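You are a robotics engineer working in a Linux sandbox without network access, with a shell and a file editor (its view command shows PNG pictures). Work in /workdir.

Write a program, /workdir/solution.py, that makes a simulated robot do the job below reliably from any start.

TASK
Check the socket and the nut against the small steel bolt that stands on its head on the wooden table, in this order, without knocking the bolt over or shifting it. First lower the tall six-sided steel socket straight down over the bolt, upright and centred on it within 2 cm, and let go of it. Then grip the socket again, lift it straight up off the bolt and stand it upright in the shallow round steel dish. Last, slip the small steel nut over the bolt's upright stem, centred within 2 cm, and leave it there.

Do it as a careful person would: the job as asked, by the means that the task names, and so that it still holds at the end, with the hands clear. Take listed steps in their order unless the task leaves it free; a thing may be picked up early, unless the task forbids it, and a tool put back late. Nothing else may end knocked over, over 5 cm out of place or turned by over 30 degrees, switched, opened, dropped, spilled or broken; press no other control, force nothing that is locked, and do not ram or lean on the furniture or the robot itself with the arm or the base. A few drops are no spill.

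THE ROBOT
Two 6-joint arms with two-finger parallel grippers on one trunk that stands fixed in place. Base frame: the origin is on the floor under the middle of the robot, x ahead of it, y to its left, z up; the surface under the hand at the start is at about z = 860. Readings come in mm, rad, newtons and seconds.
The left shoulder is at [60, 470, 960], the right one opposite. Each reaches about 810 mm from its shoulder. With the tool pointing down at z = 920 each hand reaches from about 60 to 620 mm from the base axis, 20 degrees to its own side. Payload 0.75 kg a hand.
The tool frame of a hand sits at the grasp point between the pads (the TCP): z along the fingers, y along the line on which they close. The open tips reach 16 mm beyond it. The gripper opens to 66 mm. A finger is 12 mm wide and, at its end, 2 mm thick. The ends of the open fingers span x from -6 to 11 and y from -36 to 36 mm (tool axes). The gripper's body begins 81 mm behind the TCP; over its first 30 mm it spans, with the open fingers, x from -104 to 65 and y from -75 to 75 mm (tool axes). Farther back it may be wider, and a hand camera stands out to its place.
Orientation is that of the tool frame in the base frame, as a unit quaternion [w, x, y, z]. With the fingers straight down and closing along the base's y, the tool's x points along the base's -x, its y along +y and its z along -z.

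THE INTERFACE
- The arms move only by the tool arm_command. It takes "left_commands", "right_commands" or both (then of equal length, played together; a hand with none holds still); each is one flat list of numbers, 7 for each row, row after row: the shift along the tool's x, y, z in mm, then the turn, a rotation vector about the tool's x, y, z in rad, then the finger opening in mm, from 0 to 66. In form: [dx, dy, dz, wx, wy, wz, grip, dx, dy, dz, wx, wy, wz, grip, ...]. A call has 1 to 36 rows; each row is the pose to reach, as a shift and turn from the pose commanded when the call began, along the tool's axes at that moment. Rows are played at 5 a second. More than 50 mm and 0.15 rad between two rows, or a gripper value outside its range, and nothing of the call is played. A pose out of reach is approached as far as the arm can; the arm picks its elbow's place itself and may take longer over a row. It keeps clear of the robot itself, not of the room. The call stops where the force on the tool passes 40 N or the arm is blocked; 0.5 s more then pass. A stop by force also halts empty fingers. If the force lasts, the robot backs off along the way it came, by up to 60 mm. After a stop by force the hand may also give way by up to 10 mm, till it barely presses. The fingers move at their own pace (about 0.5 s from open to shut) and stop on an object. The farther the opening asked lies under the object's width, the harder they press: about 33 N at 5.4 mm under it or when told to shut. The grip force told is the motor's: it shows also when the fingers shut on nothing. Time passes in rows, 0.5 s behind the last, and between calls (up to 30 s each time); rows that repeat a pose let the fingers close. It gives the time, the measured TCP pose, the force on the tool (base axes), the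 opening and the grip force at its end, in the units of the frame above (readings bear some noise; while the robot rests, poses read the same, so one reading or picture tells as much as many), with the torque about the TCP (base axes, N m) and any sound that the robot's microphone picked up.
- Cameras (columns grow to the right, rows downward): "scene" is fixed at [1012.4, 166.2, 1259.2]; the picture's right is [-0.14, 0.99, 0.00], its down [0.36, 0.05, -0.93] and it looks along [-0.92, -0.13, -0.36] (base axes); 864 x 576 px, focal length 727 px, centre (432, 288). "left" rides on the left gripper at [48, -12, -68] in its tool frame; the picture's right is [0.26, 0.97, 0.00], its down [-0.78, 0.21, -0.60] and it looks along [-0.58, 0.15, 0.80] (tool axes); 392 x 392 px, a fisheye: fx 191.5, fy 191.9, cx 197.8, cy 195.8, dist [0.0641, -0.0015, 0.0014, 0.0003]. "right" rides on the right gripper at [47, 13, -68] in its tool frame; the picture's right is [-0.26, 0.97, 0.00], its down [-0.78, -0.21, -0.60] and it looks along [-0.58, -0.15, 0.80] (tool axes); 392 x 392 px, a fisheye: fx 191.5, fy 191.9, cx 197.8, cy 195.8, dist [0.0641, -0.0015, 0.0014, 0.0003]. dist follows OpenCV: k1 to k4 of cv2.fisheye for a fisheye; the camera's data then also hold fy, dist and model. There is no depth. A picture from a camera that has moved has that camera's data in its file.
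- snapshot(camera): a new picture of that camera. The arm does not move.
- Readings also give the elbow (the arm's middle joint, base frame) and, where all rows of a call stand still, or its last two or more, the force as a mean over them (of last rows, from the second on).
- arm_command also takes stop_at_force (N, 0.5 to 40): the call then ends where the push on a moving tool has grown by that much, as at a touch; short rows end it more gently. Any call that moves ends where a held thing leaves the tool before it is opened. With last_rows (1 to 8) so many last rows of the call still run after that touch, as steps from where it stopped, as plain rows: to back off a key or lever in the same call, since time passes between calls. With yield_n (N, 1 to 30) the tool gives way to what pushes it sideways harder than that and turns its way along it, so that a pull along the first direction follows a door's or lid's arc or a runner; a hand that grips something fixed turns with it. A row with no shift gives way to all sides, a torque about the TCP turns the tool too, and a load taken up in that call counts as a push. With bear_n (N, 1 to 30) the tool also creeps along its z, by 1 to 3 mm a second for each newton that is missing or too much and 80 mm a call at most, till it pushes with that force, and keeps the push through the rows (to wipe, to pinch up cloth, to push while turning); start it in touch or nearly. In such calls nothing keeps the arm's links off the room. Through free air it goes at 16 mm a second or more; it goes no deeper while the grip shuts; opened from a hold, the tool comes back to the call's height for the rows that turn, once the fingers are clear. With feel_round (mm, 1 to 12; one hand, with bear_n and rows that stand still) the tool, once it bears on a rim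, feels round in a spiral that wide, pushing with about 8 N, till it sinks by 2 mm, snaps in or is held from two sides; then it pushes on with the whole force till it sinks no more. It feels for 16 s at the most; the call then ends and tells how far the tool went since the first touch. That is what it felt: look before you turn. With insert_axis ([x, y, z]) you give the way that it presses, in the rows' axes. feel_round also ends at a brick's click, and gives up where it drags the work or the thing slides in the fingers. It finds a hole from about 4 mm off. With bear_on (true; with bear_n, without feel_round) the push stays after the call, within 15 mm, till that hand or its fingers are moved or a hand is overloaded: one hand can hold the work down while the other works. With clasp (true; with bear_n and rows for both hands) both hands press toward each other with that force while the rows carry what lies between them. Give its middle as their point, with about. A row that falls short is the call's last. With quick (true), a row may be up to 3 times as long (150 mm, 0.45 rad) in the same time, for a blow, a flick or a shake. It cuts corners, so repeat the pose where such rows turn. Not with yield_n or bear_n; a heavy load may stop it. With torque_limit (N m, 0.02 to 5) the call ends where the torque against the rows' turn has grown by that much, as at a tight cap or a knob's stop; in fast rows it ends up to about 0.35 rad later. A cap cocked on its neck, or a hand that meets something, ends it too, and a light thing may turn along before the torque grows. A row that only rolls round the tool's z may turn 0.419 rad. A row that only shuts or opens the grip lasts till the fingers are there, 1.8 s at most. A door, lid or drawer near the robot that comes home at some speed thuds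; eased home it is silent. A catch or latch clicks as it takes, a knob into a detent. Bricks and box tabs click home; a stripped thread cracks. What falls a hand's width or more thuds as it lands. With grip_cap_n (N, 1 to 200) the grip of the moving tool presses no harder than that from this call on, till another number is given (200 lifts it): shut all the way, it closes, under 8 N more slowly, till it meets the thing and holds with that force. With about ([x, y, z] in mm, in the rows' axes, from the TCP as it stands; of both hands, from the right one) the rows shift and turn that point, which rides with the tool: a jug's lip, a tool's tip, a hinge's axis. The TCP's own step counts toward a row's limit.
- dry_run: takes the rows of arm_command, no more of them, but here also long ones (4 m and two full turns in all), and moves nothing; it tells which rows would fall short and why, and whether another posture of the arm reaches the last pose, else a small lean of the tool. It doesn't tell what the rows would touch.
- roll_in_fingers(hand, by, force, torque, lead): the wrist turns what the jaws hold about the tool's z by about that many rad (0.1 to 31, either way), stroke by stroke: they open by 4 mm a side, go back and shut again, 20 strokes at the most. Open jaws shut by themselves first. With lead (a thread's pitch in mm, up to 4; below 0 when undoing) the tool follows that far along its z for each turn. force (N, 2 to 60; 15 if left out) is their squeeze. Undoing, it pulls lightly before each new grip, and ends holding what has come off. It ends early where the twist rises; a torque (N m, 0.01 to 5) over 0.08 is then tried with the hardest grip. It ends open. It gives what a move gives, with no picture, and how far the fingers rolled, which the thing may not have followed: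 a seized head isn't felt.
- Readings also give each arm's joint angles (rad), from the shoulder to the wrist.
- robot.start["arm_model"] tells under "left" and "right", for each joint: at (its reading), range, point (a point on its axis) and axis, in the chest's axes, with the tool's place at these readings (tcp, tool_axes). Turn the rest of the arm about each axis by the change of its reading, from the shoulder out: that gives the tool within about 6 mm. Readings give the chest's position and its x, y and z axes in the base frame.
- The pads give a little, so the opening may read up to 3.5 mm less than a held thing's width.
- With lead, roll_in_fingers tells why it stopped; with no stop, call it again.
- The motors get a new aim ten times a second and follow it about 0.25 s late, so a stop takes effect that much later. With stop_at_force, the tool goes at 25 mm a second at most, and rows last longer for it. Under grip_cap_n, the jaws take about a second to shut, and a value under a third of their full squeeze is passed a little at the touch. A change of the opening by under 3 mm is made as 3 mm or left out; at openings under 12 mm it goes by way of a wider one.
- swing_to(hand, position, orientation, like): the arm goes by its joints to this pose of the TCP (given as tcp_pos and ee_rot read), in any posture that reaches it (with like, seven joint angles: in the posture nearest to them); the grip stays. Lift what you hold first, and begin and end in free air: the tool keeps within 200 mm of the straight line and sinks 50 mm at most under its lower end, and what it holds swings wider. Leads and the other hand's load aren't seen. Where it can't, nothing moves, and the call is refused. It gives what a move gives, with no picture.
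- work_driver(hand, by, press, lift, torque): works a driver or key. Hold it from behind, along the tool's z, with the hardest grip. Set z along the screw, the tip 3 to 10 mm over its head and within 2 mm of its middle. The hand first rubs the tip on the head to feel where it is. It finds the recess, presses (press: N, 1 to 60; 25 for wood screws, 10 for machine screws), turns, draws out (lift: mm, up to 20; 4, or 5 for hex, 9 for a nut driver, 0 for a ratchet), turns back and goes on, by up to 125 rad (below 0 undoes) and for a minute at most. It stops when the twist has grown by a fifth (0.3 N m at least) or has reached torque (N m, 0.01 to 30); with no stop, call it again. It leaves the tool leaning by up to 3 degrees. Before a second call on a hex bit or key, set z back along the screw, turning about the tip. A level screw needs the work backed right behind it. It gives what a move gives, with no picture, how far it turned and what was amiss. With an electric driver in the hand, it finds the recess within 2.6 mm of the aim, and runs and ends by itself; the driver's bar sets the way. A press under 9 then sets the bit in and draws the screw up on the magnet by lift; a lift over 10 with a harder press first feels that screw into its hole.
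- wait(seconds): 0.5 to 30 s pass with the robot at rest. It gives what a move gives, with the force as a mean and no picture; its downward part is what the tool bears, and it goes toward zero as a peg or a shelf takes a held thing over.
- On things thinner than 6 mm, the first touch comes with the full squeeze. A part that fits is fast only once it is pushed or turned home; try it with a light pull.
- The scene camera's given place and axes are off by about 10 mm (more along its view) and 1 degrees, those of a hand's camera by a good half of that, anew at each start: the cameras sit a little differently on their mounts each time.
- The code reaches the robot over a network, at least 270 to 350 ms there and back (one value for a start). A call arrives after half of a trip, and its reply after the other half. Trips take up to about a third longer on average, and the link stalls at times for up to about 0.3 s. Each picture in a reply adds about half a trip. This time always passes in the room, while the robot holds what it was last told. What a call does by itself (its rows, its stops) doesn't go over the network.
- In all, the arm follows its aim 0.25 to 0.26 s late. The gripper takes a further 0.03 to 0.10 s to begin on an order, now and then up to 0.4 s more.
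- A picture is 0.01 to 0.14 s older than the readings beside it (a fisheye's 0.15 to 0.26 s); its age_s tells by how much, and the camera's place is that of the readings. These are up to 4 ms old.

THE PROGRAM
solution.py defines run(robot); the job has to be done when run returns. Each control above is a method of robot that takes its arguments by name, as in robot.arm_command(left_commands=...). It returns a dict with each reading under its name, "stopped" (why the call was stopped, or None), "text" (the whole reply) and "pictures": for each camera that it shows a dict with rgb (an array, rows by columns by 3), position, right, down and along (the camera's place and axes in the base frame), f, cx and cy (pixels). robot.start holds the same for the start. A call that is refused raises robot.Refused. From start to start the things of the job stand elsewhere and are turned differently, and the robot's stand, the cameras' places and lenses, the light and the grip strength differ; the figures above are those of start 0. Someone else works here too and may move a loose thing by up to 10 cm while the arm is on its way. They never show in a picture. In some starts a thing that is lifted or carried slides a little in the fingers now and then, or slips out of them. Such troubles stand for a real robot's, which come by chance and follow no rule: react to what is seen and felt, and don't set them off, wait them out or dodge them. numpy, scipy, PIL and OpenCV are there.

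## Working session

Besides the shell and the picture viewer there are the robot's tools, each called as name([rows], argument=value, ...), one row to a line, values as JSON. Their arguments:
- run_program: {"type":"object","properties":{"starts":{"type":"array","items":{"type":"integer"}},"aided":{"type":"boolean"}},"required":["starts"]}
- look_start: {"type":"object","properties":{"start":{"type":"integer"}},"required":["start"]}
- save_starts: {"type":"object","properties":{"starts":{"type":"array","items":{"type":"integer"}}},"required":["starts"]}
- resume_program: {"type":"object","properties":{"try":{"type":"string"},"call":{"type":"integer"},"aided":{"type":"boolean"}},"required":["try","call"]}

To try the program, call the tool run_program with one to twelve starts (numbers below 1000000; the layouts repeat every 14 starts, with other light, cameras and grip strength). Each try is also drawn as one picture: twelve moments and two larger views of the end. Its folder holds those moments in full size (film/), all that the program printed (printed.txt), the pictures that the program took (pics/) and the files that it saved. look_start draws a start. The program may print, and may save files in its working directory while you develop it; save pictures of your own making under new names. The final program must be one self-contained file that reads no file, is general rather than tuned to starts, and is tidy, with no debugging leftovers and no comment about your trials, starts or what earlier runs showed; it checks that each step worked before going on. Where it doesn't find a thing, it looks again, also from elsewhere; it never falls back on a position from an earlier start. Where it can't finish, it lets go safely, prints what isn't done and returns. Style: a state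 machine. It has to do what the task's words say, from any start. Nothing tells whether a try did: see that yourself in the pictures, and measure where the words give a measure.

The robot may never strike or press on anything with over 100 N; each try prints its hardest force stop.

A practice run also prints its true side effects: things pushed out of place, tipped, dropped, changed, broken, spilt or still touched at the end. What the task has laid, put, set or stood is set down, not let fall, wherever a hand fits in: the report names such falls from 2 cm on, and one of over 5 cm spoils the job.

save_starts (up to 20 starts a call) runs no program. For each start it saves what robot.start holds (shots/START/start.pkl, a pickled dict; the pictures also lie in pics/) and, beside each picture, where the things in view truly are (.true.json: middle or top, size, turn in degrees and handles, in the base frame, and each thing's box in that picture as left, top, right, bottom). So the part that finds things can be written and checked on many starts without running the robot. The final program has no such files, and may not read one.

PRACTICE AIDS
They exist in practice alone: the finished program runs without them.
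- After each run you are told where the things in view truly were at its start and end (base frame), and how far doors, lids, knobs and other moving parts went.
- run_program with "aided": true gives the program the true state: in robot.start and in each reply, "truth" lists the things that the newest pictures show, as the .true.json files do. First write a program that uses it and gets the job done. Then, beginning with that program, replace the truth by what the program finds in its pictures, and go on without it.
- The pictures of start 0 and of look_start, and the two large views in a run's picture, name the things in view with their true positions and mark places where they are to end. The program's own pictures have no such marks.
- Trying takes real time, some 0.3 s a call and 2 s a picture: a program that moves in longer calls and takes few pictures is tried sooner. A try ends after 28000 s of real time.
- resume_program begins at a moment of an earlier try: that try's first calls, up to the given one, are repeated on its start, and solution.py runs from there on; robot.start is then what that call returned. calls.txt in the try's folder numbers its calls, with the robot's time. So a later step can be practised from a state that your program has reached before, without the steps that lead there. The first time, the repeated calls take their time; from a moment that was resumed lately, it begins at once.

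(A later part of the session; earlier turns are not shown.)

```bash
cd /workdir && cat src/e_hand.py src/f_job.py
```

```text
# ---------------------------------------------------------------- looking, gripping and setting down

def slab(x, y, z):
    return lattice(np.linspace(-x[0], x[1], 2 + int(sum(x) / 20)), np.linspace(-y, y, 3 + int(y / 10)), [z])


# The undersides of the finger roots, their rail, the camera and the motor housing, in the tool's axes.
HULL = np.vstack([slab((25, 28), 50, -45), slab((20, 20), 75, -81), slab((-42, 66), 26, -64), slab((104, -50), 28, -105)])
SHOULDER, SIDEWAYS = np.array([0, 1, 0, 0, 0, 0]), np.array([1, 0, 0, 0, 1, 0])       # which joints are to move
OPEN = 50.0
EASY_BEND, LEAST_BEND = 1.05, 0.8          # of the elbow: a straighter arm is unsteady and reads false forces
ENTERED = 3.5          # how deep a thing must have sunk to count as gone in
LIKELY, SURE = 0.6, 0.67          # evidence that a thing is there


def hull(opening):
    return np.vstack([HULL, slab((6, 11), opening / 2 + 3, 14), slab((14, 18), opening / 2 + 17, -20)])


def flats(pose):
    """The six azimuths at which the fingers close squarely on a six-sided thing."""
    return heading(pose.R[:, 0]) + np.arange(6) * np.pi / 3


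class Hand(Arm):
    """An arm with its camera, what it knows of the table, and the thing it holds."""

    def __init__(self, robot, hand, places, ground):
        super().__init__(robot, hand)
        self.side = np.sign(self.kin.shoulder[1])
        self.places, self.ground = places, ground
        self.load = self.held = self.gripped = None          # the thing, its pose in the hand now and at first

    def play(self, rows):
        super().play(rows)
        if self.load and self.gap < self.load.width - 5:
            raise Slipped(f"the {self.load.name} has left the fingers")

    # ------------------------------------------------------------ getting about

    def outward(self, place):
        return heading(place - self.kin.shoulder)

    def bend_at(self, pose):
        """How far the elbow is bent at this pose of the tool; 0 where it is out of reach or the wrist would lock."""
        q = self.kin.solve(pose, [-self.side * self.outward(pose.p), 0.5, 1.5, 0.0, 0.9, 0.0])
        q = np.zeros(6) if q is None else 2 * q - self.survey.true_angles(q)
        return q[2] * (q[4] > 0.25 and abs(q[5]) < 2.8)

    def within_reach(self, pose, bend=LEAST_BEND):
        """The pose, drawn toward the shoulder as far as the arm needs."""
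        inward = unit((self.kin.shoulder - pose.p) * [1, 1, 0])
        for back in range(0, 250, 5):
            if self.bend_at(pose + inward * back) > bend:
                return pose + inward * back
        raise OutOfReach(f"the {self.hand} hand cannot reach {pose.p.round()}")

    def viewpoint(self, place, azimuth):
        """A pose at the place, or short of it, from which to look down and ahead."""
        lean = np.interp(across(place, self.kin.shoulder), [480, 640], [0.15, 0.5])
        return self.within_reach(Pose(place, pointing(azimuth, lean)), EASY_BEND)

    def clearance(self, heights, pose, parts):
        points = pose.outer(parts)
        return points[:, 2] - self.ground.under(heights, points)

    def safe_level(self, heights, pose):
        """How low the tool may be, over this place, with the hand and its load clear of everything."""
        parts, margin = hull(self.gap), 12.0
        if self.load:
            parts, margin = np.vstack([parts, self.held.outer(ring(self.load.radius, 0.0, 8))]), self.load.margin
        return min(pose.p[2] + margin - self.clearance(heights, pose, parts).min(), TABLE_Z + 200)

    def move_over(self, goal):
        """Goes to the goal over whatever stands on the way. A load is carried no higher than it needs to be."""
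        start, heights = self.tool(), self.ground.heights(self.places)
        way = goal - start
        count = int(across(goal.p, start.p) / 10 + np.linalg.norm(way[3:]) / 0.1) + 2
        poses = [start + way * share for share in np.linspace(0, 1, count)]
        levels = maximum_filter1d([self.safe_level(heights, pose) for pose in poses], 3)
        if self.load and across(goal.p, start.p) > 80:
            levels = levels.min() + np.ceil((levels - levels.min() - 2) / 8) * 8
            steps = np.flatnonzero(np.diff(levels))
            corners = [(i + (levels[i] > levels[i + 1]), levels[i + k]) for i in steps for k in (0, 1)]
            corners = [(0, levels[0]), *corners, (-1, levels[-1])]
        else:
            corners = [(i, levels.max()) for i in (0, -1) if levels.max() > poses[i].p[2]]
        note("move over", start.p, goal.p, [(int(i), round(z - 860)) for i, z in corners])
        for i, level in corners:
            corner = self.within_reach(poses[i] + UP * (level - poses[i].p[2]))
            if min(np.linalg.norm(corner.p - end.p) for end in (self.tool(), goal)) > 4:
                self.climb(corner)
        self.travel(goal, 12.0 if self.load else 30.0)

    def climb(self, goal, pace=None):
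        """Travels to the goal, and on upward while the hand hangs too far under it."""
        for extra in (0, 3, 6, 9):
            self.travel(goal + UP * extra, pace or (12.0 if self.load else 30.0))
            note("climb", self.tool().p - goal.p)
            if self.tool().p[2] > goal.p[2] - 3.5:
                return
        raise OutOfReach(f"the {self.hand} hand does not get up to {goal.p.round()}")

    def parked(self):
        return Pose([200.0, 330 * self.side, TABLE_Z + 270], pointing(-0.8 * self.side, 0.2))

    def steps_to(self, point, place):
        """The turns of waist, shoulder and wrist that take a point of the tool to the place, and their effects."""
        J = self.kin.jacobian(self.survey.true_angles(self.q), point)[:3]
        step = np.zeros(6)
        step[[0, 1, 4]] = np.linalg.solve(J[:, [0, 1, 4]], place - self.tool().outer(point))
        return step, J * step

    def lower(self, goal, point, within):
        """Brings a point of the tool straight down to the goal. Tells how far above it the point came to rest."""
        stalls, height = 0, self.tool().outer(point)[2] - goal[2]
        for _ in range(30):
            if height < within or stalls == 3:
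                break
            drop = min(6.0, max(0.7 * height, 1.5)) + 1.5 * stalls
            self.nudge(self.steps_to(point, goal + UP * (height - drop))[0], free=stalls == 0)
            before, height = height, self.tool().outer(point)[2] - goal[2]
            stalls = stalls + 1 if height > before - 0.4 else 0
            note("lower", self.tool().outer(point) - goal, drop)
        return height

    def rise(self, by):
        """Goes straight up, the first part without stirring the elbow."""
        start = self.tool()
        self.nudge(self.steps_to(PAD, start.outer(PAD) + UP * min(by, 12.0))[0])
        if self.tool().p[2] < start.p[2] + by - 2:
            self.climb(self.within_reach(start + UP * by, LEAST_BEND - 0.1), 8.0 if self.load else 15.0)
        note("rise", by, self.tool().outer(PAD) - start.outer(PAD))

    # ------------------------------------------------------------ looking

    def look(self, resting=False):
        """Takes and locates a picture, and checks in it how the held thing sits."""
        bodies = [pose.outer(shape.body()) for shape, pose in self.places.items()]
        if self.load:
            bodies.append(self.carried().outer(self.load.body()))
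        view = self.survey.add(self.snapshot(), self.q, self.gap, bodies)
        if self.load:
            self.held = measure_held(self.load, view, self.tool(), self.held, resting)
            view.cover(view.free, self.carried().outer(self.load.body()), 2)
        if self.survey.anchor:
            self.ground.add(view)
        note("look", view.pose.p, view.located)
        return view

    def survey_table(self, again):
        """Looks over this arm's side of the table from above, from other places each time again."""
        views = [self.look()] if across(self.tool().p, self.parked().p) < 50 else []
        for x, y, height in ((290, 200, 230), (290, 110, 210), (310, 10, 210), (420, 30, 210), (440, 150, 210)):
            place = np.array([x + 35 * again, (y - 20 * again) * self.side, TABLE_Z + height])
            self.travel(self.viewpoint(place, self.outward(place) + (0.5 - 0.45 * again) * self.side))
            views.append(self.look())
        return views

    def confirm(self, shape, views, form=None):
        """Measures a thing anew at its known place, where the latest of the views must show it."""
        place, form = self.places[shape].p, form or shape
        pose, met = measure(form, views, place, 3.0)
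        latest = measure(form, views[-1:], pose.p, 0.0)[1] if views[1:] else met
        note("confirm", form.name, len(views), pose.p, pose.p - place, met, latest)
        if min(met, latest + 0.1) < 0.5:
            raise Lost(shape)
        self.places[shape] = pose
        return pose

    def candidates(self, form, views, middle, reach):
        """Clues and places for a thing, best first. Other steel glints as the bolt does, so its places are left out."""
        others = [(other, pose) for other, pose in self.places.items() if form is BOLT and other is not BOLT]
        return [(clue, place) for clue, place in likely_places(form, views, middle, reach)
                if all(across(place, pose.p) > other.radius + 8 for other, pose in others)]

    def spot(self, shape, views, near):
        """Searches as far about `near` as a thing may have been moved. Gives the evidence, its form and its pose."""
        found = [(0.0, shape, standing(near, 0.0))]
        for form in (shape, FALLEN) if shape is SOCKET else (shape,):
            for clue, place in self.candidates(form, views, near, 130.0)[:3] if max(found, key=first)[0] < SURE else []:
                in_dish = DISH in self.places and form is not DISH and across(place, self.places[DISH].p) < DISH.radius
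                pose, met = measure(form, views, place + UP * DISH.floor * in_dish, 4.5)
                found.append(((2 * met + min(clue, 1.0)) / 3, form, pose))
        if shape is NUT and BOLT in self.places and across(near, self.places[BOLT].p) < 30:
            pose, met = measure(SEATED, views, self.places[BOLT].p + UP * BOLT.head, 3.0)
            found.append((met * (met > measure(BOLT, views, self.places[BOLT].p, 3.0)[1] + 0.1), SEATED, pose))
        best = max(found, key=first)
        note("spot", best[1].name, best[2].p, best[2].p - near, np.array([f[0] for f in found[1:]]), np.array([across(f[2].p, best[2].p) for f in found[1:]]).round())
        return best

    def look_about(self, place, height):
        """Two views of a place, from either side, with the empty hand."""
        azimuth, views = self.outward(place), []
        for aside in (25.0, -25.0):
            pose = self.viewpoint(standing(place, azimuth).outer(np.array([-10.0, aside, height])), azimuth)
            lift = max(self.safe_level(self.ground.heights(self.places), pose) - pose.p[2], 0.0)
            self.move_over(self.viewpoint(pose.p + UP * lift, azimuth))
            views.append(self.look())
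        return views

    def inspect(self, shape):
        """Finds a thing near its last known place, with a second and closer look in case of doubt. Gives its form."""
        for height in (100.0, 70.0):
            near = self.places[shape].p
            evidence, form, pose = self.spot(shape, self.look_about(near, shape.height / 2 + height), near)
            if evidence > LIKELY - 0.1:
                self.places[shape] = pose
            if evidence > SURE and across(pose.p, near) < 40:
                break
        if evidence < LIKELY:
            del self.places[shape]
            raise Lost(shape)
        self.ground.clear(form, pose)
        return form

    # ------------------------------------------------------------ choosing how to hold a thing

    def any_turn(self, place):
        return self.outward(place) + np.arange(-1.5, 1.6, 0.25)

    def heights_without(self, *shapes):
        return self.ground.heights({shape: pose for shape, pose in self.places.items() if shape not in shapes})

    def risk(self, heights, pose):
        """How much of the open hand, at this pose, comes near anything that may stand on the table."""
        points = pose.outer(hull(OPEN))
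        tops = self.ground.under(heights, points) - TABLE_Z
        depth = np.clip(1.25 - (points[:, 2] - TABLE_Z) / (tops + 1), 0, 0.6)
        return depth[tops > 0].sum() + 10 * (pose.outer(HULL)[:, 2].min() < TABLE_Z + 8)

    def best_turn(self, place, held, azimuths, heights):
        """The cost and the best of the azimuths for holding a thing at the place; an endless cost if out of reach."""
        poses, best = [standing(place, azimuth) * held.inverse() for azimuth in azimuths], (np.inf, 0.0)
        costs = [self.risk(heights, pose) + 0.15 * wrap(heading(pose.R[:, 1]) - np.pi / 2 - self.outward(place)) ** 2
                 for pose in poses]
        for cost, azimuth, pose in sorted(zip(costs, azimuths, poses), key=first):
            bend = cost < best[0] and min(self.bend_at(pose), self.bend_at(pose + UP * 50))
            if bend > LEAST_BEND:
                best = min(best, (cost + 3 * max(EASY_BEND - bend, 0), azimuth))
        return best

    def plan_grasp(self, shape, target, turns):
        """The cost, azimuth and lean at which a thing is best taken, to go on the target at one of the turns."""
        pose, best = self.places[shape], (np.inf, 0.0, 0.0)
        here, there = self.heights_without(shape), self.heights_without(shape, target)
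        for lean in np.arange(0.2, 1.05, 0.05):
            cost = lean + self.best_turn(self.places[target].p, shape.grasp(lean), turns, there)[0]
            if cost < best[0]:
                more, azimuth = self.best_turn(pose.p, shape.grasp(lean), flats(pose), here)
                best = min(best, (cost + more, azimuth, lean))
        note("plan", shape.name, best, wrap(best[1] - self.outward(pose.p)), self.hand)
        return best

    # ------------------------------------------------------------ handling

    def pick(self, shape, azimuth, lean):
        """Grips a thing where it stands, looking at it again on the way down."""
        def goal():
            return standing(self.places[shape].p, azimuth) * shape.grasp(lean).inverse()
        self.grip = OPEN
        self.move_over(goal() + UP * (shape.height - shape.grip_height + 30))
        views = [self.look()]
        azimuth += wrap(flats(self.confirm(shape, views))[0] - azimuth, np.pi / 3)
        self.travel(goal() + UP * 12, 8.0)
        views.append(self.look())
        self.confirm(shape, views)
        self.lower(goal().outer(PAD), PAD, 1.0)
        self.confirm(shape, views + [self.look()])
        note("at grasp", goal().inner(self.tool().p), self.tool().p - goal().p)
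        self.set_fingers(*shape.width + np.array([14.0, 8.0, 3.0, -2.0]), 0.0, 0.0)
        if abs(self.gap - shape.width) > 2.5:
            raise Trouble(f"the fingers shut to {self.gap} mm and not on the {shape.name}")
< truncated lines 276-279 >
...e, Pose(middle - tilt[:, 2] * shape.grip_height, tilt)
        self.look(resting=True)
        self.gripped = self.held
        note("gripped", self.gap, self.held - shape.grasp(lean))

    def carried(self):
        return self.tool() * self.held

    def holding_at(self, foot, azimuth):
        return standing(foot, azimuth) * self.held.inverse()

    def look_holding(self):
        """Takes a picture, and objects if the load has slid too far to go on with it."""
        view, moved = self.look(), self.held - self.gripped
        if np.linalg.norm(moved[:3]) > 0.02 * self.load.height ** 1.5 or np.linalg.norm(moved[3:]) > 0.15:
            raise Trouble(f"the {self.load.name} has slid in the fingers")
        return view

    def lift_clear(self):
        """Raises the load straight up till it is clear of whatever stands under it."""
        foot = self.carried().p
        under = [pose.p[2] + shape.height for shape, pose in self.places.items() if across(pose.p, foot) < shape.radius + 15]
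        by = max(under + [TABLE_Z]) + self.load.margin - foot[2]
        if by > 2:
            self.rise(by)

    def bring_to(self, shape, turns):
        """Carries the load to just over a thing, and measures that from either side on the way.
        Gives the azimuth, one of the turns, and the views."""
        place, over = self.places[shape].p, UP * (shape.height + self.load.margin)
        (cost, azimuth), views = self.best_turn(place, self.held, turns, self.heights_without(shape)), []
        if cost == np.inf:
            raise OutOfReach(f"the {self.hand} hand cannot reach the {shape.name}")
        back = (self.carried().p - place) * [1, 1, 0]
        if np.linalg.norm(back) > shape.radius + 95:
            short = self.holding_at(place + unit(back) * (shape.radius + 65), azimuth)
            level = self.safe_level(self.ground.heights(self.places), short)
            self.move_over(self.within_reach(short + UP * (level - short.p[2])))
            self.look_holding()
        side = np.copysign(1.3, standing(place, azimuth).inner(self.carried().p)[1])
        for offset in ((0.2, side, 0), (0.2, -side, 0), (0.9, -0.4 * side, 0))[:2 + (self.load is NUT)]:
            foot = standing(place + over, azimuth).outer(self.load.width * np.array(offset))
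            self.move_over(self.within_reach(self.holding_at(foot, azimuth)))
            views.append(self.look_holding())
        self.confirm(shape, views)
        return azimuth, views

    def settle(self, entry, aside, within):
        """Brings the load's foot to hover just over the entry, a little aside of it."""
        foot = self.held.p
        for delays in range(16):
            step, effects = self.steps_to(foot, entry + aside)
            height, off = self.tool().outer(foot)[2] - entry[2], effects[:2] * SIDEWAYS
            if height < 1.0:
                self.nudge(self.steps_to(foot, entry + UP * (2.5 + delays / 2))[0] * SHOULDER)
            elif height > 6.0 or np.linalg.norm(off.sum(1)) > within * (1 + delays / 5):
                sinking = self.steps_to(foot, entry + UP * 3)[0] * SHOULDER * (height > 6.0)
                self.nudge(step * (np.linalg.norm(off, axis=0) > within / 2) + sinking)
            else:
                return
        raise Trouble(f"the {self.hand} hand does not settle")

    def dip(self, entry):
        """Lets the load sink by the shoulder alone, so that no other joint stirs, for as long as it gains depth.
        Tells how far over the entry it stopped."""
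        foot, height, stalls = self.held.p, 1.0, 0
        while stalls < 4 and height > -ENTERED:
            self.nudge(self.steps_to(foot, entry + UP * (min(height, 0) - 3 - stalls))[0] * SHOULDER, free=False)
            before, height = height, self.tool().outer(foot)[2] - entry[2]
            stalls += 4 if abs(height) < 0.6 else (height > before - 0.5) * (1 if height > 0 else 2)
            note("dip", (self.carried().inner(entry) * -1), np.degrees(wrap(flats(self.carried())[0] - flats(self.places[BOLT])[0], np.pi / 3)))
        return height

    def thread(self, entry, within, tries):
        """Dips the load at the entry, each time a little to another side where it meets the rim. Tells if it went in."""
        for count in tries:
            self.settle(entry, within * np.sqrt(count % 8) * np.array([np.cos(2.4 * count), np.sin(2.4 * count), 0.0]), within)
            if self.dip(entry) <= -ENTERED:
                return True
        return False

    def release(self):
        shape = self.load
        self.places[shape] = self.carried()
        self.load = None
        self.set_fingers(*shape.width + np.array([-4.0, -1.0, 2.5, 6.0, 12.0, 20.0, 20.0]))
        self.rise(50)

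    def put_aside(self):
        """Stands the load on an open patch of the table nearby."""
        self.look()
        self.lift_clear()
        heights, load, options = self.ground.heights(self.places), self.carried(), []
        for rank, spot in enumerate(self.ground.open_spots(heights, load.p)[:40]):
            if not options or rank / 20 < min(options, key=first)[0]:
                cost, azimuth = self.best_turn(spot, self.held, [heading(load.R[:, 0]), *self.any_turn(spot)], heights)
                options.append((cost + rank / 20, spot, azimuth))
        cost, spot, azimuth = min(options, key=first)
        if cost == np.inf:
            raise OutOfReach(f"the {self.hand} hand finds no place for the {self.load.name}")
        self.move_over(self.holding_at(spot + UP * self.load.margin, azimuth))
        self.lower(spot, self.held.p, 0.5)
        self.release()

    def back_off(self):
        """Opens the empty fingers and takes them straight up, clear of the things of the job."""
        self.set_fingers(OPEN, OPEN)
        if self.tool().p[2] < TABLE_Z + 95:
            self.rise(TABLE_Z + 105 - self.tool().p[2])


# ---------------------------------------------------------------- the job

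class Step:
    """Puts a thing on a target, to rest at `level`. At the height `entry` the two must line up within `fit`,
    and where the fit is close, with their six sides parallel."""

    def __init__(self, words, thing, target, level, entry=None, fit=None):
        self.words, self.thing, self.target, self.level, self.entry, self.fit = words, thing, target, level, entry, fit
        self.close = fit is not None and fit < 0.5


STEPS = [Step("lower the socket over the bolt", SOCKET, BOLT, 0.0, BOLT.head, 0.7),
         Step("stand the socket in the dish", SOCKET, DISH, DISH.floor),
         Step("slip the nut over the bolt", NUT, BOLT, BOLT.head, BOLT.height, 0.25)]
THINGS = (DISH, SOCKET, NUT, BOLT)
MOST_TROUBLES, MOST_SURVEYS = 30, 4


class Job:
    """The state machine. Each state does its part, checks it and returns the next state;
    a Trouble raised in any of them leads to `recover`."""

    def __init__(self, robot):
        self.places, self.guesses, self.to_do = {}, {}, list(STEPS)
        self.ground = Ground()
        self.hands = [Hand(robot, hand, self.places, self.ground) for hand in ("right", "left")]
        self.hand = self.unable = self.azimuth = self.views = None
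        self.surveys = self.troubles = self.misses = 0

    @property
    def step(self):
        return self.to_do[0]

    def use(self, hand):
        """Makes this the working hand, with the other one out of the way."""
        if self.hand not in (None, hand):
            self.hand.move_over(self.hand.parked())
        self.hand = hand
        return hand

    def turns(self, hand):
        """The azimuths at which the thing may go on its target."""
        target = self.places[self.step.target]
        return flats(target) if self.step.close else hand.any_turn(target.p)

    def plan(self, hand):
        return hand.plan_grasp(self.step.thing, self.step.target, self.turns(hand))

    def best_hand(self):
        """The hand that does the step most easily; the working one where there is little to choose."""
        ends = np.array([self.places[self.step.thing].p, self.places[self.step.target].p])
        return min(self.hands, key=lambda hand: min(self.plan(hand)[0], 9) + across(ends, hand.kin.shoulder).max() / 500
                   - 0.4 * (hand is self.hand) + 3 * (hand is self.unable))

    def begin(self):
        for hand in self.hands:
            hand.travel(hand.parked())
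        return self.survey

    def survey(self):
        """Looks over the whole table, and lists where each missing thing may be."""
        if self.surveys == MOST_SURVEYS:
            return self.finish
        views = {}
        for hand in self.hands:
            self.use(hand)
            if self.surveys:
                hand.move_over(hand.parked())
            views[hand] = hand.survey_table(self.surveys % 3)
        if not self.surveys:
            self.hand.survey.join(self.hands[0].survey)
            for hand in self.hands:
                for view in views[hand]:
                    self.ground.add(view)
        for shape in [shape for shape in THINGS if shape not in self.places]:
            forms = (shape, FALLEN) if shape is SOCKET and self.surveys else (shape,)
            found = sorted((guess for hand in self.hands for form in forms for guess in
                            hand.candidates(form, views[hand], np.array([450.0, 60 * hand.side]), 290.0)), key=first)
            best = found[-1][1]
            self.guesses[shape] = [best] + [place for _, place in found if across(place, best) > 60][-1:]
            note("guesses", shape.name, np.array(self.guesses[shape])[:, :2].round().tolist(), np.array([f[0] for f in found[:-5:-1]]))
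            self.next_guess(shape)
        self.surveys += 1
        return self.find

    def next_guess(self, shape):
        if shape not in self.places and self.guesses[shape]:
            self.places[shape] = standing(self.guesses[shape].pop(0), 0.0)
        return shape in self.places

    def find(self):
        """Chooses the hand for the step, and has it look closely at the target and the thing."""
        thing, target = self.step.thing, self.step.target
        if not (self.next_guess(thing) and self.next_guess(target)):
            return self.survey
        hand = self.use(self.best_hand())
        if across(self.places[thing].p, self.places[target].p) > 30:
            hand.inspect(target)
            self.guesses[target] = []
        form = hand.inspect(thing)
        self.guesses[thing] = []
        return {SEATED: self.verify, FALLEN: self.finish}.get(form, self.take)

    def take(self):
        hand, step = self.hand, self.step
        if self.best_hand() is not hand:
            self.use(self.best_hand())
            return self.find
        cost, azimuth, lean = self.plan(hand)
        if cost == np.inf:
            raise OutOfReach(f"the {hand.hand} hand cannot take the {step.thing.name} to the {step.target.name}")
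        hand.pick(step.thing, azimuth, lean)
        hand.lift_clear()
        hand.look_holding()
        return self.bring

    def bring(self):
        self.azimuth, self.views = self.hand.bring_to(self.step.target, self.turns(self.hand))
        return self.line_up

    def line_up(self):
        """Centres the thing over the target, and gets it past the place where the two must fit."""
        hand, step = self.hand, self.step
        target = self.places[step.target]
        if step.close:
            twist = np.radians((0, 3, -3, 0, 6, -6)[self.misses % 6])
            self.azimuth += wrap(flats(target)[0] - self.azimuth, np.pi / 3) + twist
        over = step.target.height + step.thing.margin
        for height in (over,) if step.close else (over, step.level + 13):
            hand.travel(hand.holding_at(target.p + UP * height, self.azimuth), 6.0)
            hand.look_holding()
            target = hand.confirm(step.target, self.views)
        count = 6 if step.close else 3
        tries = range(self.misses * count, (self.misses + 1) * count)
        if step.entry is None or hand.thread(target.p + UP * step.entry, step.fit, tries):
            return self.set_down
        self.misses += 1
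        hand.lift_clear()
        if self.misses % 3 == 0:
            raise Trouble(f"the {step.thing.name} does not go over the {step.target.name}")
        return self.bring

    def set_down(self):
        hand, step = self.hand, self.step
        if hand.lower(self.places[step.target].p + UP * step.level, hand.held.p, 0.8) > 3:
            hand.look()
            if hand.lower(self.places[step.target].p + UP * step.level, hand.held.p, 0.8) > 3:
                raise Trouble(f"the {step.thing.name} does not come to rest on the {step.target.name}")
        hand.release()
        return self.verify

    def verify(self):
        """Checks in a new picture that the thing stands upright where it belongs."""
        hand, step = self.hand, self.step
        target = self.places[step.target].p
        self.places[step.thing].p[2] = target[2] + step.level
        off = across(hand.confirm(step.thing, [hand.look()], SEATED if step.thing is NUT else None).p, target)
        if off > (25 if step.target is DISH else 6):
            raise Trouble(f"the {step.thing.name} stands {off:.0f} mm off the {step.target.name}")
        print(f"Done: {step.words} ({off:.1f} mm off centre).")
        self.to_do.pop(0)
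        self.unable, self.misses = None, 0
        return self.find if self.to_do else self.finish

    def recover(self):
        """Frees the hand, so that the step can begin again."""
        hand = self.hand
        if hand.load:
            hand.put_aside()
        hand.back_off()
        if self.troubles >= MOST_TROUBLES:
            return self.finish
        return self.find if self.guesses else self.survey

    def finish(self):
        hand = self.hand
        if hand.load:
            hand.lower(np.r_[hand.carried().p[:2], TABLE_Z], hand.held.p, 0.5)
            hand.release()
        hand.back_off()
        hand.move_over(hand.parked())

    def after(self, trouble):
        """The state that follows a trouble."""
        print(f"Trouble: {trouble}.")
        self.hand = hand = self.hand or self.hands[0]
        note("TROUBLE", trouble, hand.tool().p)
        self.troubles += 1
        if isinstance(trouble, Slipped) and hand.load:
            self.places[hand.load] = standing(np.r_[hand.carried().p[:2], TABLE_Z], 0.0)
            hand.load = None
        if isinstance(trouble, OutOfReach):
            self.unable = hand
        if self.troubles > MOST_TROUBLES + 3:
            return None
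        return self.recover if self.troubles <= MOST_TROUBLES + 1 else self.finish

    def run(self):
        state = self.begin
        while state:
            note_state(self, state)
            try:
                state = state()
            except Trouble as trouble:
                state = self.after(trouble)
        for step in self.to_do:
            print(f"Not done: {step.words}.")


def run(robot):
    Job(robot).run()
```

```bash
cd /workdir && sed -n 274,282p src/e_hand.py; cat src/c_things.py src/d_arm.py src/a_gfit.py src/rec.py src/z_dev.py build.sh
```

```text
        if abs(self.gap - shape.width) > 2.5:
            raise Trouble(f"the fingers shut to {self.gap} mm and not on the {shape.name}")
        tool, pose = self.tool(), self.places.pop(shape)
        tilt = turn([0.0, np.pi - np.arctan2(-tool.R[2, 0], -tool.R[2, 2]), 0.0]).T
        middle = tool.inner(pose.p + UP * shape.grip_height) * [1, 0, 1]
        self.load, self.held = shape, Pose(middle - tilt[:, 2] * shape.grip_height, tilt)
        self.look(resting=True)
        self.gripped = self.held
        note("gripped", self.gap, self.held - shape.grasp(lean))


# ---------------------------------------------------------------- the things of the job

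PAD = np.array([4.3, 0.0, 11.0])          # the point between the pads that is put on a thing's axis
TOE = np.array([9.9, 0.0, 16.0])          # the lowest corner of a leaning fingertip


def ring(radius, z, count):
    angles = np.arange(count + 1) * 2 * np.pi / count
    return np.column_stack([radius * np.cos(angles), radius * np.sin(angles), np.full(count + 1, z)])


def hexagon(across_flats, z):
    return ring(across_flats / np.sqrt(3), z, 6)[:, [1, 0, 2]][::-1]


def circle(radius, z, count):
    return pieces(ring(radius / np.cos(np.pi / count) ** (2 / 3), z, count), 1, 0.0)


def facing(ends, eye):
    """How far the upright side under each piece is turned toward the eye."""
    middle = ends.mean(1)
    return (unit(middle * [1, 1, 0]) * unit(eye - middle)).sum(1)


def rim_score(views, plane, rim, sigma, dark=False):
    """How clearly a level rim (in pieces), or a dark patch within it, shows about each point of a level grid of 1 mm."""
    total, middles = np.zeros((2,) + plane.shape[:2], np.float32), rim.mean(1)
    for view in views:
        where = view.project(plane + UP * middles[0, 2])
        seen = cv2.erode(sample(view.free, where, cv2.INTER_NEAREST), None).astype(np.float32)
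        slope = np.gradient(blur(sample(view.grey, where, cv2.INTER_CUBIC), sigma))
        for middle, (x, y) in zip(middles, normals(rim[..., :2]).astype(np.float32)):
            out, along = x * slope[0] + y * slope[1], x * slope[1] - y * slope[0]
            edge = np.sqrt(abs(out)) * (np.sign(out) if dark else 1) - np.sqrt(abs(along))
            shift = np.float32([[1, 0, -middle[1]], [0, 1, -middle[0]]])
            total += [cv2.warpAffine(part, shift, seen.shape[::-1]) for part in (seen * edge, seen)]
    return total[0] / (total[1] + 1.5 * len(rim))


def glint_score(views, plane, heights):
    """How much more contrast than bare wood shows at these heights over each point of a level grid of 1 mm."""
    total, seen = 0.0, 0.0
    for view in views:
        grey = view.image.mean(2)
        grey = np.log(grey + np.median(grey[view.free > 0]))
        contrast = np.sqrt(blur(abs(grey - blur(grey, 2.5)), 0.8))
        contrast /= np.percentile(contrast[view.free > 0], 30)
        for z in heights:
            where = view.project(plane[::2, ::2] + UP * z)
            free = sample(view.free, where, cv2.INTER_NEAREST)
            total, seen = total + free * (sample(contrast, where) - 1), seen + free
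    return cv2.resize((total / (seen + len(heights))).astype(np.float32), plane.shape[1::-1])


def apart(score, radius):
    """The score less the highest one found `radius` away: high where a thing stands by itself."""
    return score - cv2.dilate(score, cv2.circle(np.zeros((2 * radius + 1,) * 2, np.uint8), (radius, radius), radius, 1))


class Shape:
    """A thing in its own frame: the origin is the middle of its foot and z points up.
    edges(eye) gives the pieces of its outline, which of them border on a dark hole and which are in sight.
    clue(views, plane) scores each point of a level grid of 1 mm: about 1 where the thing stands in plain sight."""

    turns = np.radians(np.arange(0.0, 60.0, 5.0))

    def __init__(self, name, width, height):
        self.name, self.width, self.height = name, width, height
        self.radius = width / np.sqrt(3)

    def body(self):
        return np.vstack([ring(self.radius + 1, z, 12) for z in (0.0, self.height)])


class Prism(Shape):
    """A six-sided piece of steel with a dark hole in its top and a dark bore in its foot."""

    def __init__(self, name, width, height, bore, grip_height):
        super().__init__(name, width, height)
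        self.hole, self.bore, self.grip_height = 0.45 * width, bore, grip_height
        self.margin = 8 + height / 10          # room kept under it when carried

    def grasp(self, lean):
        """Its pose in the tool's axes when it is gripped across two flats at this lean."""
        R = pointing(0.0, lean)
        return Pose(np.r_[-(R @ PAD)[:2], self.grip_height - (R @ TOE)[2]], R).inverse()

    def clue(self, views, plane):
        return (rim_score(views, plane, circle(0.525 * self.width, self.height, 16), 0.95)
                + rim_score(views, plane, circle(0.525 * self.hole, self.height, 16), 0.8, dark=True)) / 0.3

    def edges(self, eye, turned=0.05):
        holes = [pieces(hexagon(self.hole, self.height)[::-1], 1, 0.15), pieces(hexagon(self.bore, 0.0), 1, 0.15)]
        top, foot = pieces(hexagon(self.width, self.height), 2), pieces(hexagon(self.width, 0.0), 2)
        corners = np.stack([hexagon(self.width, z)[:6] for z in (0.0, self.height)], 1)
        upright = pieces(corners, int(self.height / 20) + 1, 0.2).reshape(-1, 2, 3)
        above, below = unit(eye - UP * self.height)[2] > 0.2, unit(eye)[2] < -0.2
        in_sight = np.r_[[above] * 6, [below] * 6, above | (facing(top, eye) > 0), below | (facing(foot, eye) > 0.25),
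                         facing(upright, eye) > turned]
        ends = np.concatenate([*holes, top, foot, upright])
        return ends, np.arange(len(ends)) < 12, in_sight


class Fallen(Shape):
    """A prism on its side. Here the origin is under its middle, and x runs from its foot to its top."""

    turns = np.radians(np.arange(0.0, 360.0, 2.0))

    def __init__(self, prism):
        super().__init__("fallen " + prism.name, prism.width, prism.width)
        self.prism = prism
        self.inside = Pose([-prism.height / 2, 0.0, prism.width / 2], turn([0.0, np.pi / 2, 0.0]) @ turn(UP * np.pi / 6))

    def clue(self, views, plane):
        x, y, z = self.prism.height / 2, self.width / 2, self.width / 2 + self.radius / 2
        ridge = pieces([[-x, 0, z + self.radius / 2], [x, 0, z + self.radius / 2]], 5, 0.0)
        border = pieces([[x, y, z], [-x, y, z], [-x, -y, z], [x, -y, z], [x, y, z]], 3, 0.0)
        score = np.max([sum(rim_score(views, plane, rim @ turn(UP * yaw).T, 1.3) for rim in (ridge, border, border))
                        for yaw in self.turns[:90:4]], 0)
        return apart(score, 50) / 0.28

    def edges(self, eye):
        ends, rising, in_sight = self.prism.edges(self.inside.inner(eye), -0.35)
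        ends = self.inside.outer(ends)
        return ends, rising, in_sight & (ends[..., 2].max(1) > 1)


class Bolt(Shape):
    """Stands on its head. Its flat tip and the head's bevel make true edges; the shiny sides do not."""

    head, tip = 6.5, 7.8

    def clue(self, views, plane):
        return apart(glint_score(views, plane, np.arange(4.0, self.height, 6.0)), 20) / 2.2

    def past_stem(self, ends, eye):
        """Which pieces the stem does not hide from the eye."""
        middle = ends.mean(1)
        ray = eye - middle
        nearest = -(middle * ray)[:, :2].sum(1) / (ray[:, :2] ** 2).sum(1)
        nearest = np.clip(nearest, 0, (self.height - middle[:, 2]) / ray[:, 2])
        return np.linalg.norm((middle + ray * nearest[:, None])[:, :2], axis=1) > self.tip / 2 + 1

    def edges(self, eye):
        corners = np.stack([hexagon(self.width - 2.9, self.head), hexagon(self.width, self.head - 1.3)])
        head = np.concatenate([*pieces(corners, 2, 0.08), *pieces(corners[:, :6].swapaxes(0, 1), 1, 0.1)])
        turned = facing(head, eye) > np.repeat([-1.0, 0.1], [12, 18])
        ends = np.concatenate([circle(self.tip / 2, self.height, 10), head])
        return ends, np.zeros(len(ends), bool), np.r_[[True] * 10, self.past_stem(head, eye) & turned]


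class Seated(Shape):
    """The nut on the bolt's head, partly hidden by the stem."""

    def edges(self, eye):
        ends, rising, in_sight = NUT.edges(eye)
        return ends, rising, in_sight & ~rising & BOLT.past_stem(ends + UP * BOLT.head, eye + UP * BOLT.head)


class Dish(Shape):
    turns = [0.0]
    floor = 4.0

    def __init__(self, name, width, height):
        super().__init__(name, width, height)
        self.radius = width / 2

    def clue(self, views, plane):
        return rim_score(views, plane, circle(self.radius, self.height, 32), 1.6) / 0.12

    def edges(self, eye):
        return circle(self.radius, self.height, 36), np.zeros(36, bool), np.ones(36, bool)


SOCKET = Prism("socket", 27.0, 64.0, 21.0, 32.0)
NUT = Prism("nut", 19.0, 9.5, 8.5, 1.8)
BOLT = Bolt("bolt", 16.0, 31.6)
DISH = Dish("dish", 109.0, 26.0)
SEATED = Seated("nut on the bolt", NUT.width, NUT.height)
FALLEN = Fallen(SOCKET)


def likely_places(shape, views, middle, reach):
    """Scores and places, best first, where the shape may stand within `reach` of the middle."""
    steps = np.arange(-reach - shape.radius, reach + shape.radius)
    plane = (np.r_[middle[:2], TABLE_Z] + lattice(steps, steps, [0.0])).reshape(len(steps), -1, 3)
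    score = shape.clue(views, plane)
    peaks = np.argwhere(score == cv2.dilate(score, np.ones((21, 21), np.uint8)))
    best = tuple(peaks[np.argsort(-score[tuple(peaks.T)])[:8]].T)
    return list(zip(score[best], plane[best]))


def outline_in(view, shape, pose):
    ends, rising, in_sight = shape.edges(pose.inner(view.pose.p))
    ends = view.project(pose.outer(ends))
    return view.image, ends, rising, in_sight & view.shows(ends).all(1)


def best_place(shape, views, near, radius, step):
    """The place and turn, on a grid about `near`, at which the shape's outline meets the most edges."""
    shifts = lattice(*[np.arange(-radius, radius + 0.01, step)] * 2, [0.0])
    turns = shape.turns[::3] if step > 0.5 else shape.turns
    score = np.zeros((len(turns), len(shifts)))
    for view in views:
        for row, yaw in enumerate(turns):
            pose = standing(near, yaw)
            ends, rising, in_sight = shape.edges(pose.inner(view.pose.p))
            ends = pose.outer(ends[in_sight])
            middle = view.project(ends.mean(1) + shifts[:, None])
            half = np.diff(view.project(ends), axis=1) / 2 * [[-1], [1]]
            strength = edge_score(view.image, middle[:, :, None] + half, rising[in_sight])
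            seen = sample(view.free, middle, cv2.INTER_NEAREST)
            score[row] += (np.where(seen, np.sqrt(np.clip(strength, 0, 16)), 1.0) - 1.0).sum(1)
    row, column = np.unravel_index(score.argmax(), score.shape)
    return near + shifts[column], turns[row]


def measure(shape, views, near, radius):
    """The pose of the shape standing within `radius` of `near`, and the share of its outline that is seen."""
    if radius > 2:
        near, _ = best_place(shape, views, near, radius, max(0.75, shape.width / 50))
    near, yaw = best_place(shape, views, near, 1.5, 0.25)

    def outline(x):
        return [outline_in(view, shape, standing([x[0], x[1], near[2]], x[2])) for view in views]
    x, met = fit_outline(outline, [near[0], near[1], yaw], [1.0, 1.0, 0.05], (1.5, 1.0, 1.0))
    return standing([x[0], x[1], near[2]], x[2]), met


def measure_held(shape, view, tool, held, resting=False):
    """The pose of a thing between the fingers, in the tool's axes; the same `held` if it has not moved.
    Resting on the table it can only have shifted sideways; lifted, it can only have slid down and swung."""
    pivot = held.inner(PAD) * UP

    def shifted(x):
        return held * (Pose(pivot, np.eye(3)) + x) * Pose(-pivot, np.eye(3))

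    def outline(x):
        pose = shifted(x)
        ends, _, in_sight = shape.edges((tool * pose).inner(view.pose.p))
        ends = pose.outer(ends)
        between_pads = abs(ends[..., 1]).max(1) < view.gap / 2 - 0.3
        return [(view.image, view.project(tool.outer(ends)), False, in_sight & between_pads)]
    guess, spread = np.zeros(6), [0.5, 0.5, 0.02, 0.002, 0.003, 0.03]
    if not resting:
        tries = lattice([0.0], [0.0], np.arange(-0.7, 0.1, 0.01) * shape.height, [0.0], np.arange(-0.3, 0.31, 0.05), [0.0])
        in_sight = outline(guess)[0][3]
        ends = np.array([outline(x)[0][1][in_sight] for x in np.vstack([guess, tries])])
        score = np.sqrt(np.clip(edge_score(view.image, ends, False), 0, 16)).sum(1)
        spread = [0.05, 0.2, 0.5, 0.003, 0.02, 0.01]
        if score.max() > 1.15 * score[0]:
            guess, spread = tries[score[1:].argmax()], [0.5, 0.3, 1.0, 0.01, 0.05, 0.02]
    x, met = fit_outline(outline, guess, spread, (2.0, 1.5, 1.0))
    note("held", shape.name, x, met)
    return shifted(x) if resting or abs(x[2]) > 0.8 or abs(x[4]) > 0.04 else held


# ---------------------------------------------------------------- moving one arm

class Trouble(Exception):
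    """A step did not work."""


class Slipped(Trouble):
    """The held thing has left the fingers."""


class Lost(Trouble):
    """A thing is not seen where it should be."""

    def __init__(self, shape):
        super().__init__(f"the {shape.name} is not seen where it was expected")
        self.shape = shape


class OutOfReach(Trouble):
    """This arm cannot do it."""


class Arm:
    """Moves one hand to true poses over the table.

    Friction makes each joint rest up to `play` short of its aim, about a mean `lag`.
    Both are tracked from the readings and put onto the aims beforehand."""

    PLAY = np.array([2.3, 19.0, 7.0, 1.5, 1.8, 2.3]) / 1000
    LAG = np.array([0.0, -11.0, 2.0, 0.0, -3.0, 0.0]) / 1000
    NOISE = np.array([2.5, 4.0, 5.0, 3.0, 4.0, 3.0]) / 1000          # of the motors' aims, anew at each move

    def __init__(self, robot, hand):
        self.robot, self.hand = robot, hand
        self.kin = Kinematics(robot.start, hand)
        self.survey = Survey(self.kin, robot.start["pictures"][hand])
        self.read(robot.start)
        self.aim, self.grip = self.q.copy(), 66.0
        self.friction = np.column_stack([self.LAG, self.PLAY])
        self.doubt = np.array([np.diag([0.003, play / 4]) ** 2 for play in self.PLAY])

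    def read(self, reply):
        w, x, y, z = reply[self.hand + "_ee_rot"]
        tool = Pose(reply[self.hand + "_tcp_pos"], Rotation.from_quat([x, y, z, w]).as_matrix())
        self.q = self.kin.fuse(self.kin.base * tool, np.array(reply[self.hand + "_joint angles"])[JOINTS], 0.0008)
        self.gap = reply[self.hand + "_finger_gap"]

    def tool(self):
        return self.survey.tool(self.q)

    def angles_for(self, goal, near=None):
        return self.kin.solve(goal, self.q if near is None else near, self.survey.tool)

    def play(self, rows):
        try:
            reply = self.robot.arm_command(**{self.hand + "_commands": [float(v) for v in rows]})
        except self.robot.Refused as refusal:
            raise OutOfReach(f"a move of the {self.hand} arm was refused: {refusal}")
        self.read(reply)
        if reply["stopped"]:
            self.aim = self.q.copy()
            kind = Slipped if "left the tool" in reply["stopped"] else Trouble
            raise kind(f"the {self.hand} arm {reply['stopped']}")

    def send(self, aims):
        """Plays rows that take the motors' aims through these joint angles."""
        start = self.kin.pose(self.aim).inverse()
        rows = []
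        for aim in aims:
            step = start * self.kin.pose(aim)
            rows += [*step.p, *turn_vector(step.R), self.grip]
        self.play(rows)
        self.aim = aims[-1]

    def follow(self, path, rest=True, free=True):
        """Takes the joints along the path. In free air it learns their friction from where they end."""
        lag, play = self.friction.T
        before, aims = self.q, []
        for last, q in zip([before] + path, path):
            side = np.clip((q - last) / (0.08 * play), -1, 1)
            aims.append(q + lag + side * play)
        push = aims[-1]
        self.send(aims + [push] * 2 + [path[-1] + lag] * rest)
        moved = self.q - before
        self.doubt[:, 0, 0] += 0.0004 ** 2 + (0.005 * np.linalg.norm(moved)) ** 2
        for j in np.flatnonzero(free & (abs(side) == 1)):
            row = np.array([1.0, side[j]])
            surprise = push[j] - self.q[j] - row @ self.friction[j]
            if surprise * side[j] > 0 or abs(moved[j]) > 0.15 * play[j]:
                gain = self.doubt[j] @ row / (row @ self.doubt[j] @ row + self.NOISE[j] ** 2)
                self.friction[j] += gain * surprise
                self.doubt[j] -= np.outer(gain, row @ self.doubt[j])
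        self.friction[:, 1] = np.clip(self.friction[:, 1], self.PLAY / 3, self.PLAY * 2)

    def travel(self, goal, pace=30.0):
        """Goes to the goal in a straight line, `pace` mm a row, easing in and out."""
        start = self.tool()
        way = goal - start
        count = int(1.5 * max(np.linalg.norm(way[:3]) / pace, np.linalg.norm(way[3:]) / 0.1)) + 1
        path, q = [], self.q
        for share in np.arange(1, count + 1) / count:
            q = self.angles_for(start + way * share * share * (3 - 2 * share), q)
            if q is None:
                raise OutOfReach(f"the {self.hand} hand cannot reach {goal.p.round()}")
            path.append(q)
        for first in range(0, count, 32):
            self.follow(path[first:first + 32])

    def nudge(self, step, free=True):
        """Turns some joints a little, while friction holds the others."""
        self.follow([self.q + step * min(1.0, 0.03 / (abs(step).max() + 1e-9))], False, free)

    def set_fingers(self, *openings):
        """Takes the fingers through these openings with the arm at rest."""
        self.grip = openings[-1]
        self.play([v for opening in openings for v in (0, 0, 0, 0, 0, 0, opening)])

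    def snapshot(self):
        return self.robot.snapshot(camera=self.hand)["pictures"][self.hand]


# ---------------------------------------------------------------- fitting outlines to pictures

def pieces(corners, count, margin=0.12):
    """Cuts the line through the corners into `count` short pieces a side: an array of pairs of ends."""
    corners = np.asarray(corners, float)
    cuts = np.linspace(margin, 1 - margin, count + 1)[:, None]
    points = corners[..., :-1, None, :] * (1 - cuts) + corners[..., 1:, None, :] * cuts
    return np.stack([points[..., :-1, :], points[..., 1:, :]], -2).reshape(*corners.shape[:-2], -1, 2, corners.shape[-1])


def normals(ends):
    """Across each piece, toward its left as one follows it in the picture."""
    along = unit(ends[..., 1, :] - ends[..., 0, :] + 1e-9)
    return np.stack([along[..., 1], -along[..., 0]], -1)


def slopes(image, ends, offsets):
    """How steeply each colour rises across each piece, at these offsets from it in pixels."""
    share = np.linspace(0.07, 0.93, 7)[:, None]
    line = ends[:, None, 0] * (1 - share) + ends[:, None, 1] * share
    across = np.concatenate([offsets - 0.5, offsets + 0.5])
    where = line[:, None] + normals(ends)[:, None, None] * across[:, None, None]
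    values = sample(image, where.reshape(len(ends), -1, 2), cv2.INTER_CUBIC)
    values = values.reshape(len(ends), 2, len(offsets), len(share), -1).mean(3)
    return values[:, 1] - values[:, 0]


def find_edges(image, ends, rising, reach):
    """The offset and the steepness of the nearest strong edge at each piece.
    Where `rising` is set, only edges that grow brighter along the normal count."""
    offsets = np.arange(-reach - 0.5, reach + 0.51, 0.25)
    slope = slopes(image, ends, offsets)
    steep = np.where(np.reshape(rising, (-1, 1)), np.maximum(slope.mean(2), 0), np.sqrt((slope ** 2).mean(2)))
    before, here, after = steep[:, :-4], steep[:, 2:-2], steep[:, 4:]
    peaks = (here >= steep[:, 1:-3]) & (here > steep[:, 3:-1]) & (2 * here > before + after)
    best = (peaks * here * np.exp(-0.5 * (offsets[2:-2] / reach) ** 2)).argmax(1)
    before, here, after, found = [a[np.arange(len(ends)), best] for a in (before, here, after, peaks)]
    fine = 0.25 * (after - before) / np.maximum(2 * here - before - after, 1e-6)
    return offsets[2:-2][best] + np.clip(fine, -0.25, 0.25), here * found


def fit_outline(outline, guess, spread, reaches):
    """Adjusts the parameters of outline(x) until it lies on edges in the pictures.
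    outline gives a list of (image, ends of pieces in pixels, rising, which pieces are in sight).
    Returns the parameters and the share of the pieces in sight that met an edge."""
    x, spread = np.array(guess, float), np.array(spread, float)

    def middles(values):
        return np.concatenate([ends.mean(1) for _, ends, _, _ in outline(values)])
    for reach in reaches:
        parts = outline(x)
        offset, steep = np.concatenate([find_edges(*part[:3], reach) for part in parts], 1)
        ends, in_sight = [np.concatenate([part[i] for part in parts]) for i in (1, 3)]
        length = np.linalg.norm(ends[:, 1] - ends[:, 0], axis=1)
        noise = np.hypot(0.15, 2.5 / (steep * np.sqrt(length) + 1e-3))
        weight = in_sight / noise
        J = np.column_stack([((middles(x + step) - ends.mean(1)) * normals(ends)).sum(1) * 100
                             for step in np.diag(spread / 100)])
        prior, step, trust = (guess - x) / spread, np.zeros(len(x)), weight / np.hypot(1, offset / reach)
        for _ in range(8):
            A = J * trust[:, None]
            step = np.linalg.solve(A.T @ A + np.eye(len(x)), A.T @ (offset * trust) + prior)
            misfit = offset - J @ step
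            trust = weight / np.hypot(1, misfit / np.maximum(1.5 * noise, reach / 6))
        x += step * spread
    met = in_sight & (abs(misfit) < 0.7) & (steep > 1.5)
    return x, met.sum() / max(in_sight.sum(), 12)


def edge_score(image, ends, rising):
    """How well each of many outlines (outlines by pieces by 2 by 2, in pixels) lies on edges, piece by piece."""
    middle, across = ends.mean(2), normals(ends)
    slope = np.concatenate([sample(image, m + a * 0.7) - sample(image, m - a * 0.7)
                            for m, a in zip(*[np.array_split(v, len(ends) // 30000 + 1) for v in (middle, across)])]) / 1.4
    return np.where(rising, slope.mean(2), np.sqrt((slope ** 2).mean(2)))


def lattice(*axes):
    return np.stack(np.meshgrid(*axes, indexing="ij"), -1).reshape(-1, len(axes))


class Recorder:
    def __init__(s, robot):
        s.r, s.start, s.Refused, s.tag = robot, robot.start, robot.Refused, None
        s.log = [dict(name='start', args={}, rep=robot.start, tag=None)]
        s.known = {}; s.see(robot.start)
    def see(s, rep):
        for t in rep.get('truth', []): s.known[t['name']] = t
    def __getattr__(s, name):
        def call(**kw):
            rep = getattr(s.r, name)(**kw); s.log.append(dict(name=name, args=kw, rep=rep, tag=s.tag)); s.see(rep); return rep
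        return call
    def save(s):
        import pickle
        pickle.dump(s.log, open('log.pkl', 'wb'))
np.set_printoptions(precision=2, suppress=True, linewidth=200)
def note(*a):
    def f(v):
        try: return np.round(np.array(v)*([1,1,1,1000,1000,1000] if np.shape(v)==(6,) else 1),2) if isinstance(v,(np.ndarray,float,tuple)) else v
        except Exception: return v
    print(*map(f,a),file=NOTES,flush=True)
NOTES=open('notes.txt','w')
NAMES={SOCKET:'deep plug socket',NUT:'nut',BOLT:'bolt',DISH:'parts dish'}
def note_state(job,state):
    r=job.hands[0].robot; r.tag=state.__name__
    note('==',state.__name__,len(r.log),job.hand and job.hand.hand,[(k[:4],[int(c) for c in t['centre']],t['tilt']) for k,t in r.known.items() if k in NAMES.values()])


def run(robot):
    robot = Recorder(robot)
    try: Job(robot).run()
    finally: robot.save()
# sh build.sh -> dev build (logs); sh build.sh final -> clean build
if [ "$1" = final ]; then cat src/0_head.py src/a_geom.py src/a_gfit.py src/b_survey.py src/c_*.py src/d_arm.py src/e_hand.py src/f_job.py | grep -vE '^ *note(_state)?\(' > solution.py
else cat src/a_geom.py src/a_gfit.py src/b_survey.py src/c_*.py src/d_arm.py src/rec.py src/e_hand.py src/f_job.py src/z_dev.py > solution.py; fi
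python -c "import ast;ast.parse(open('solution.py').read())"
```

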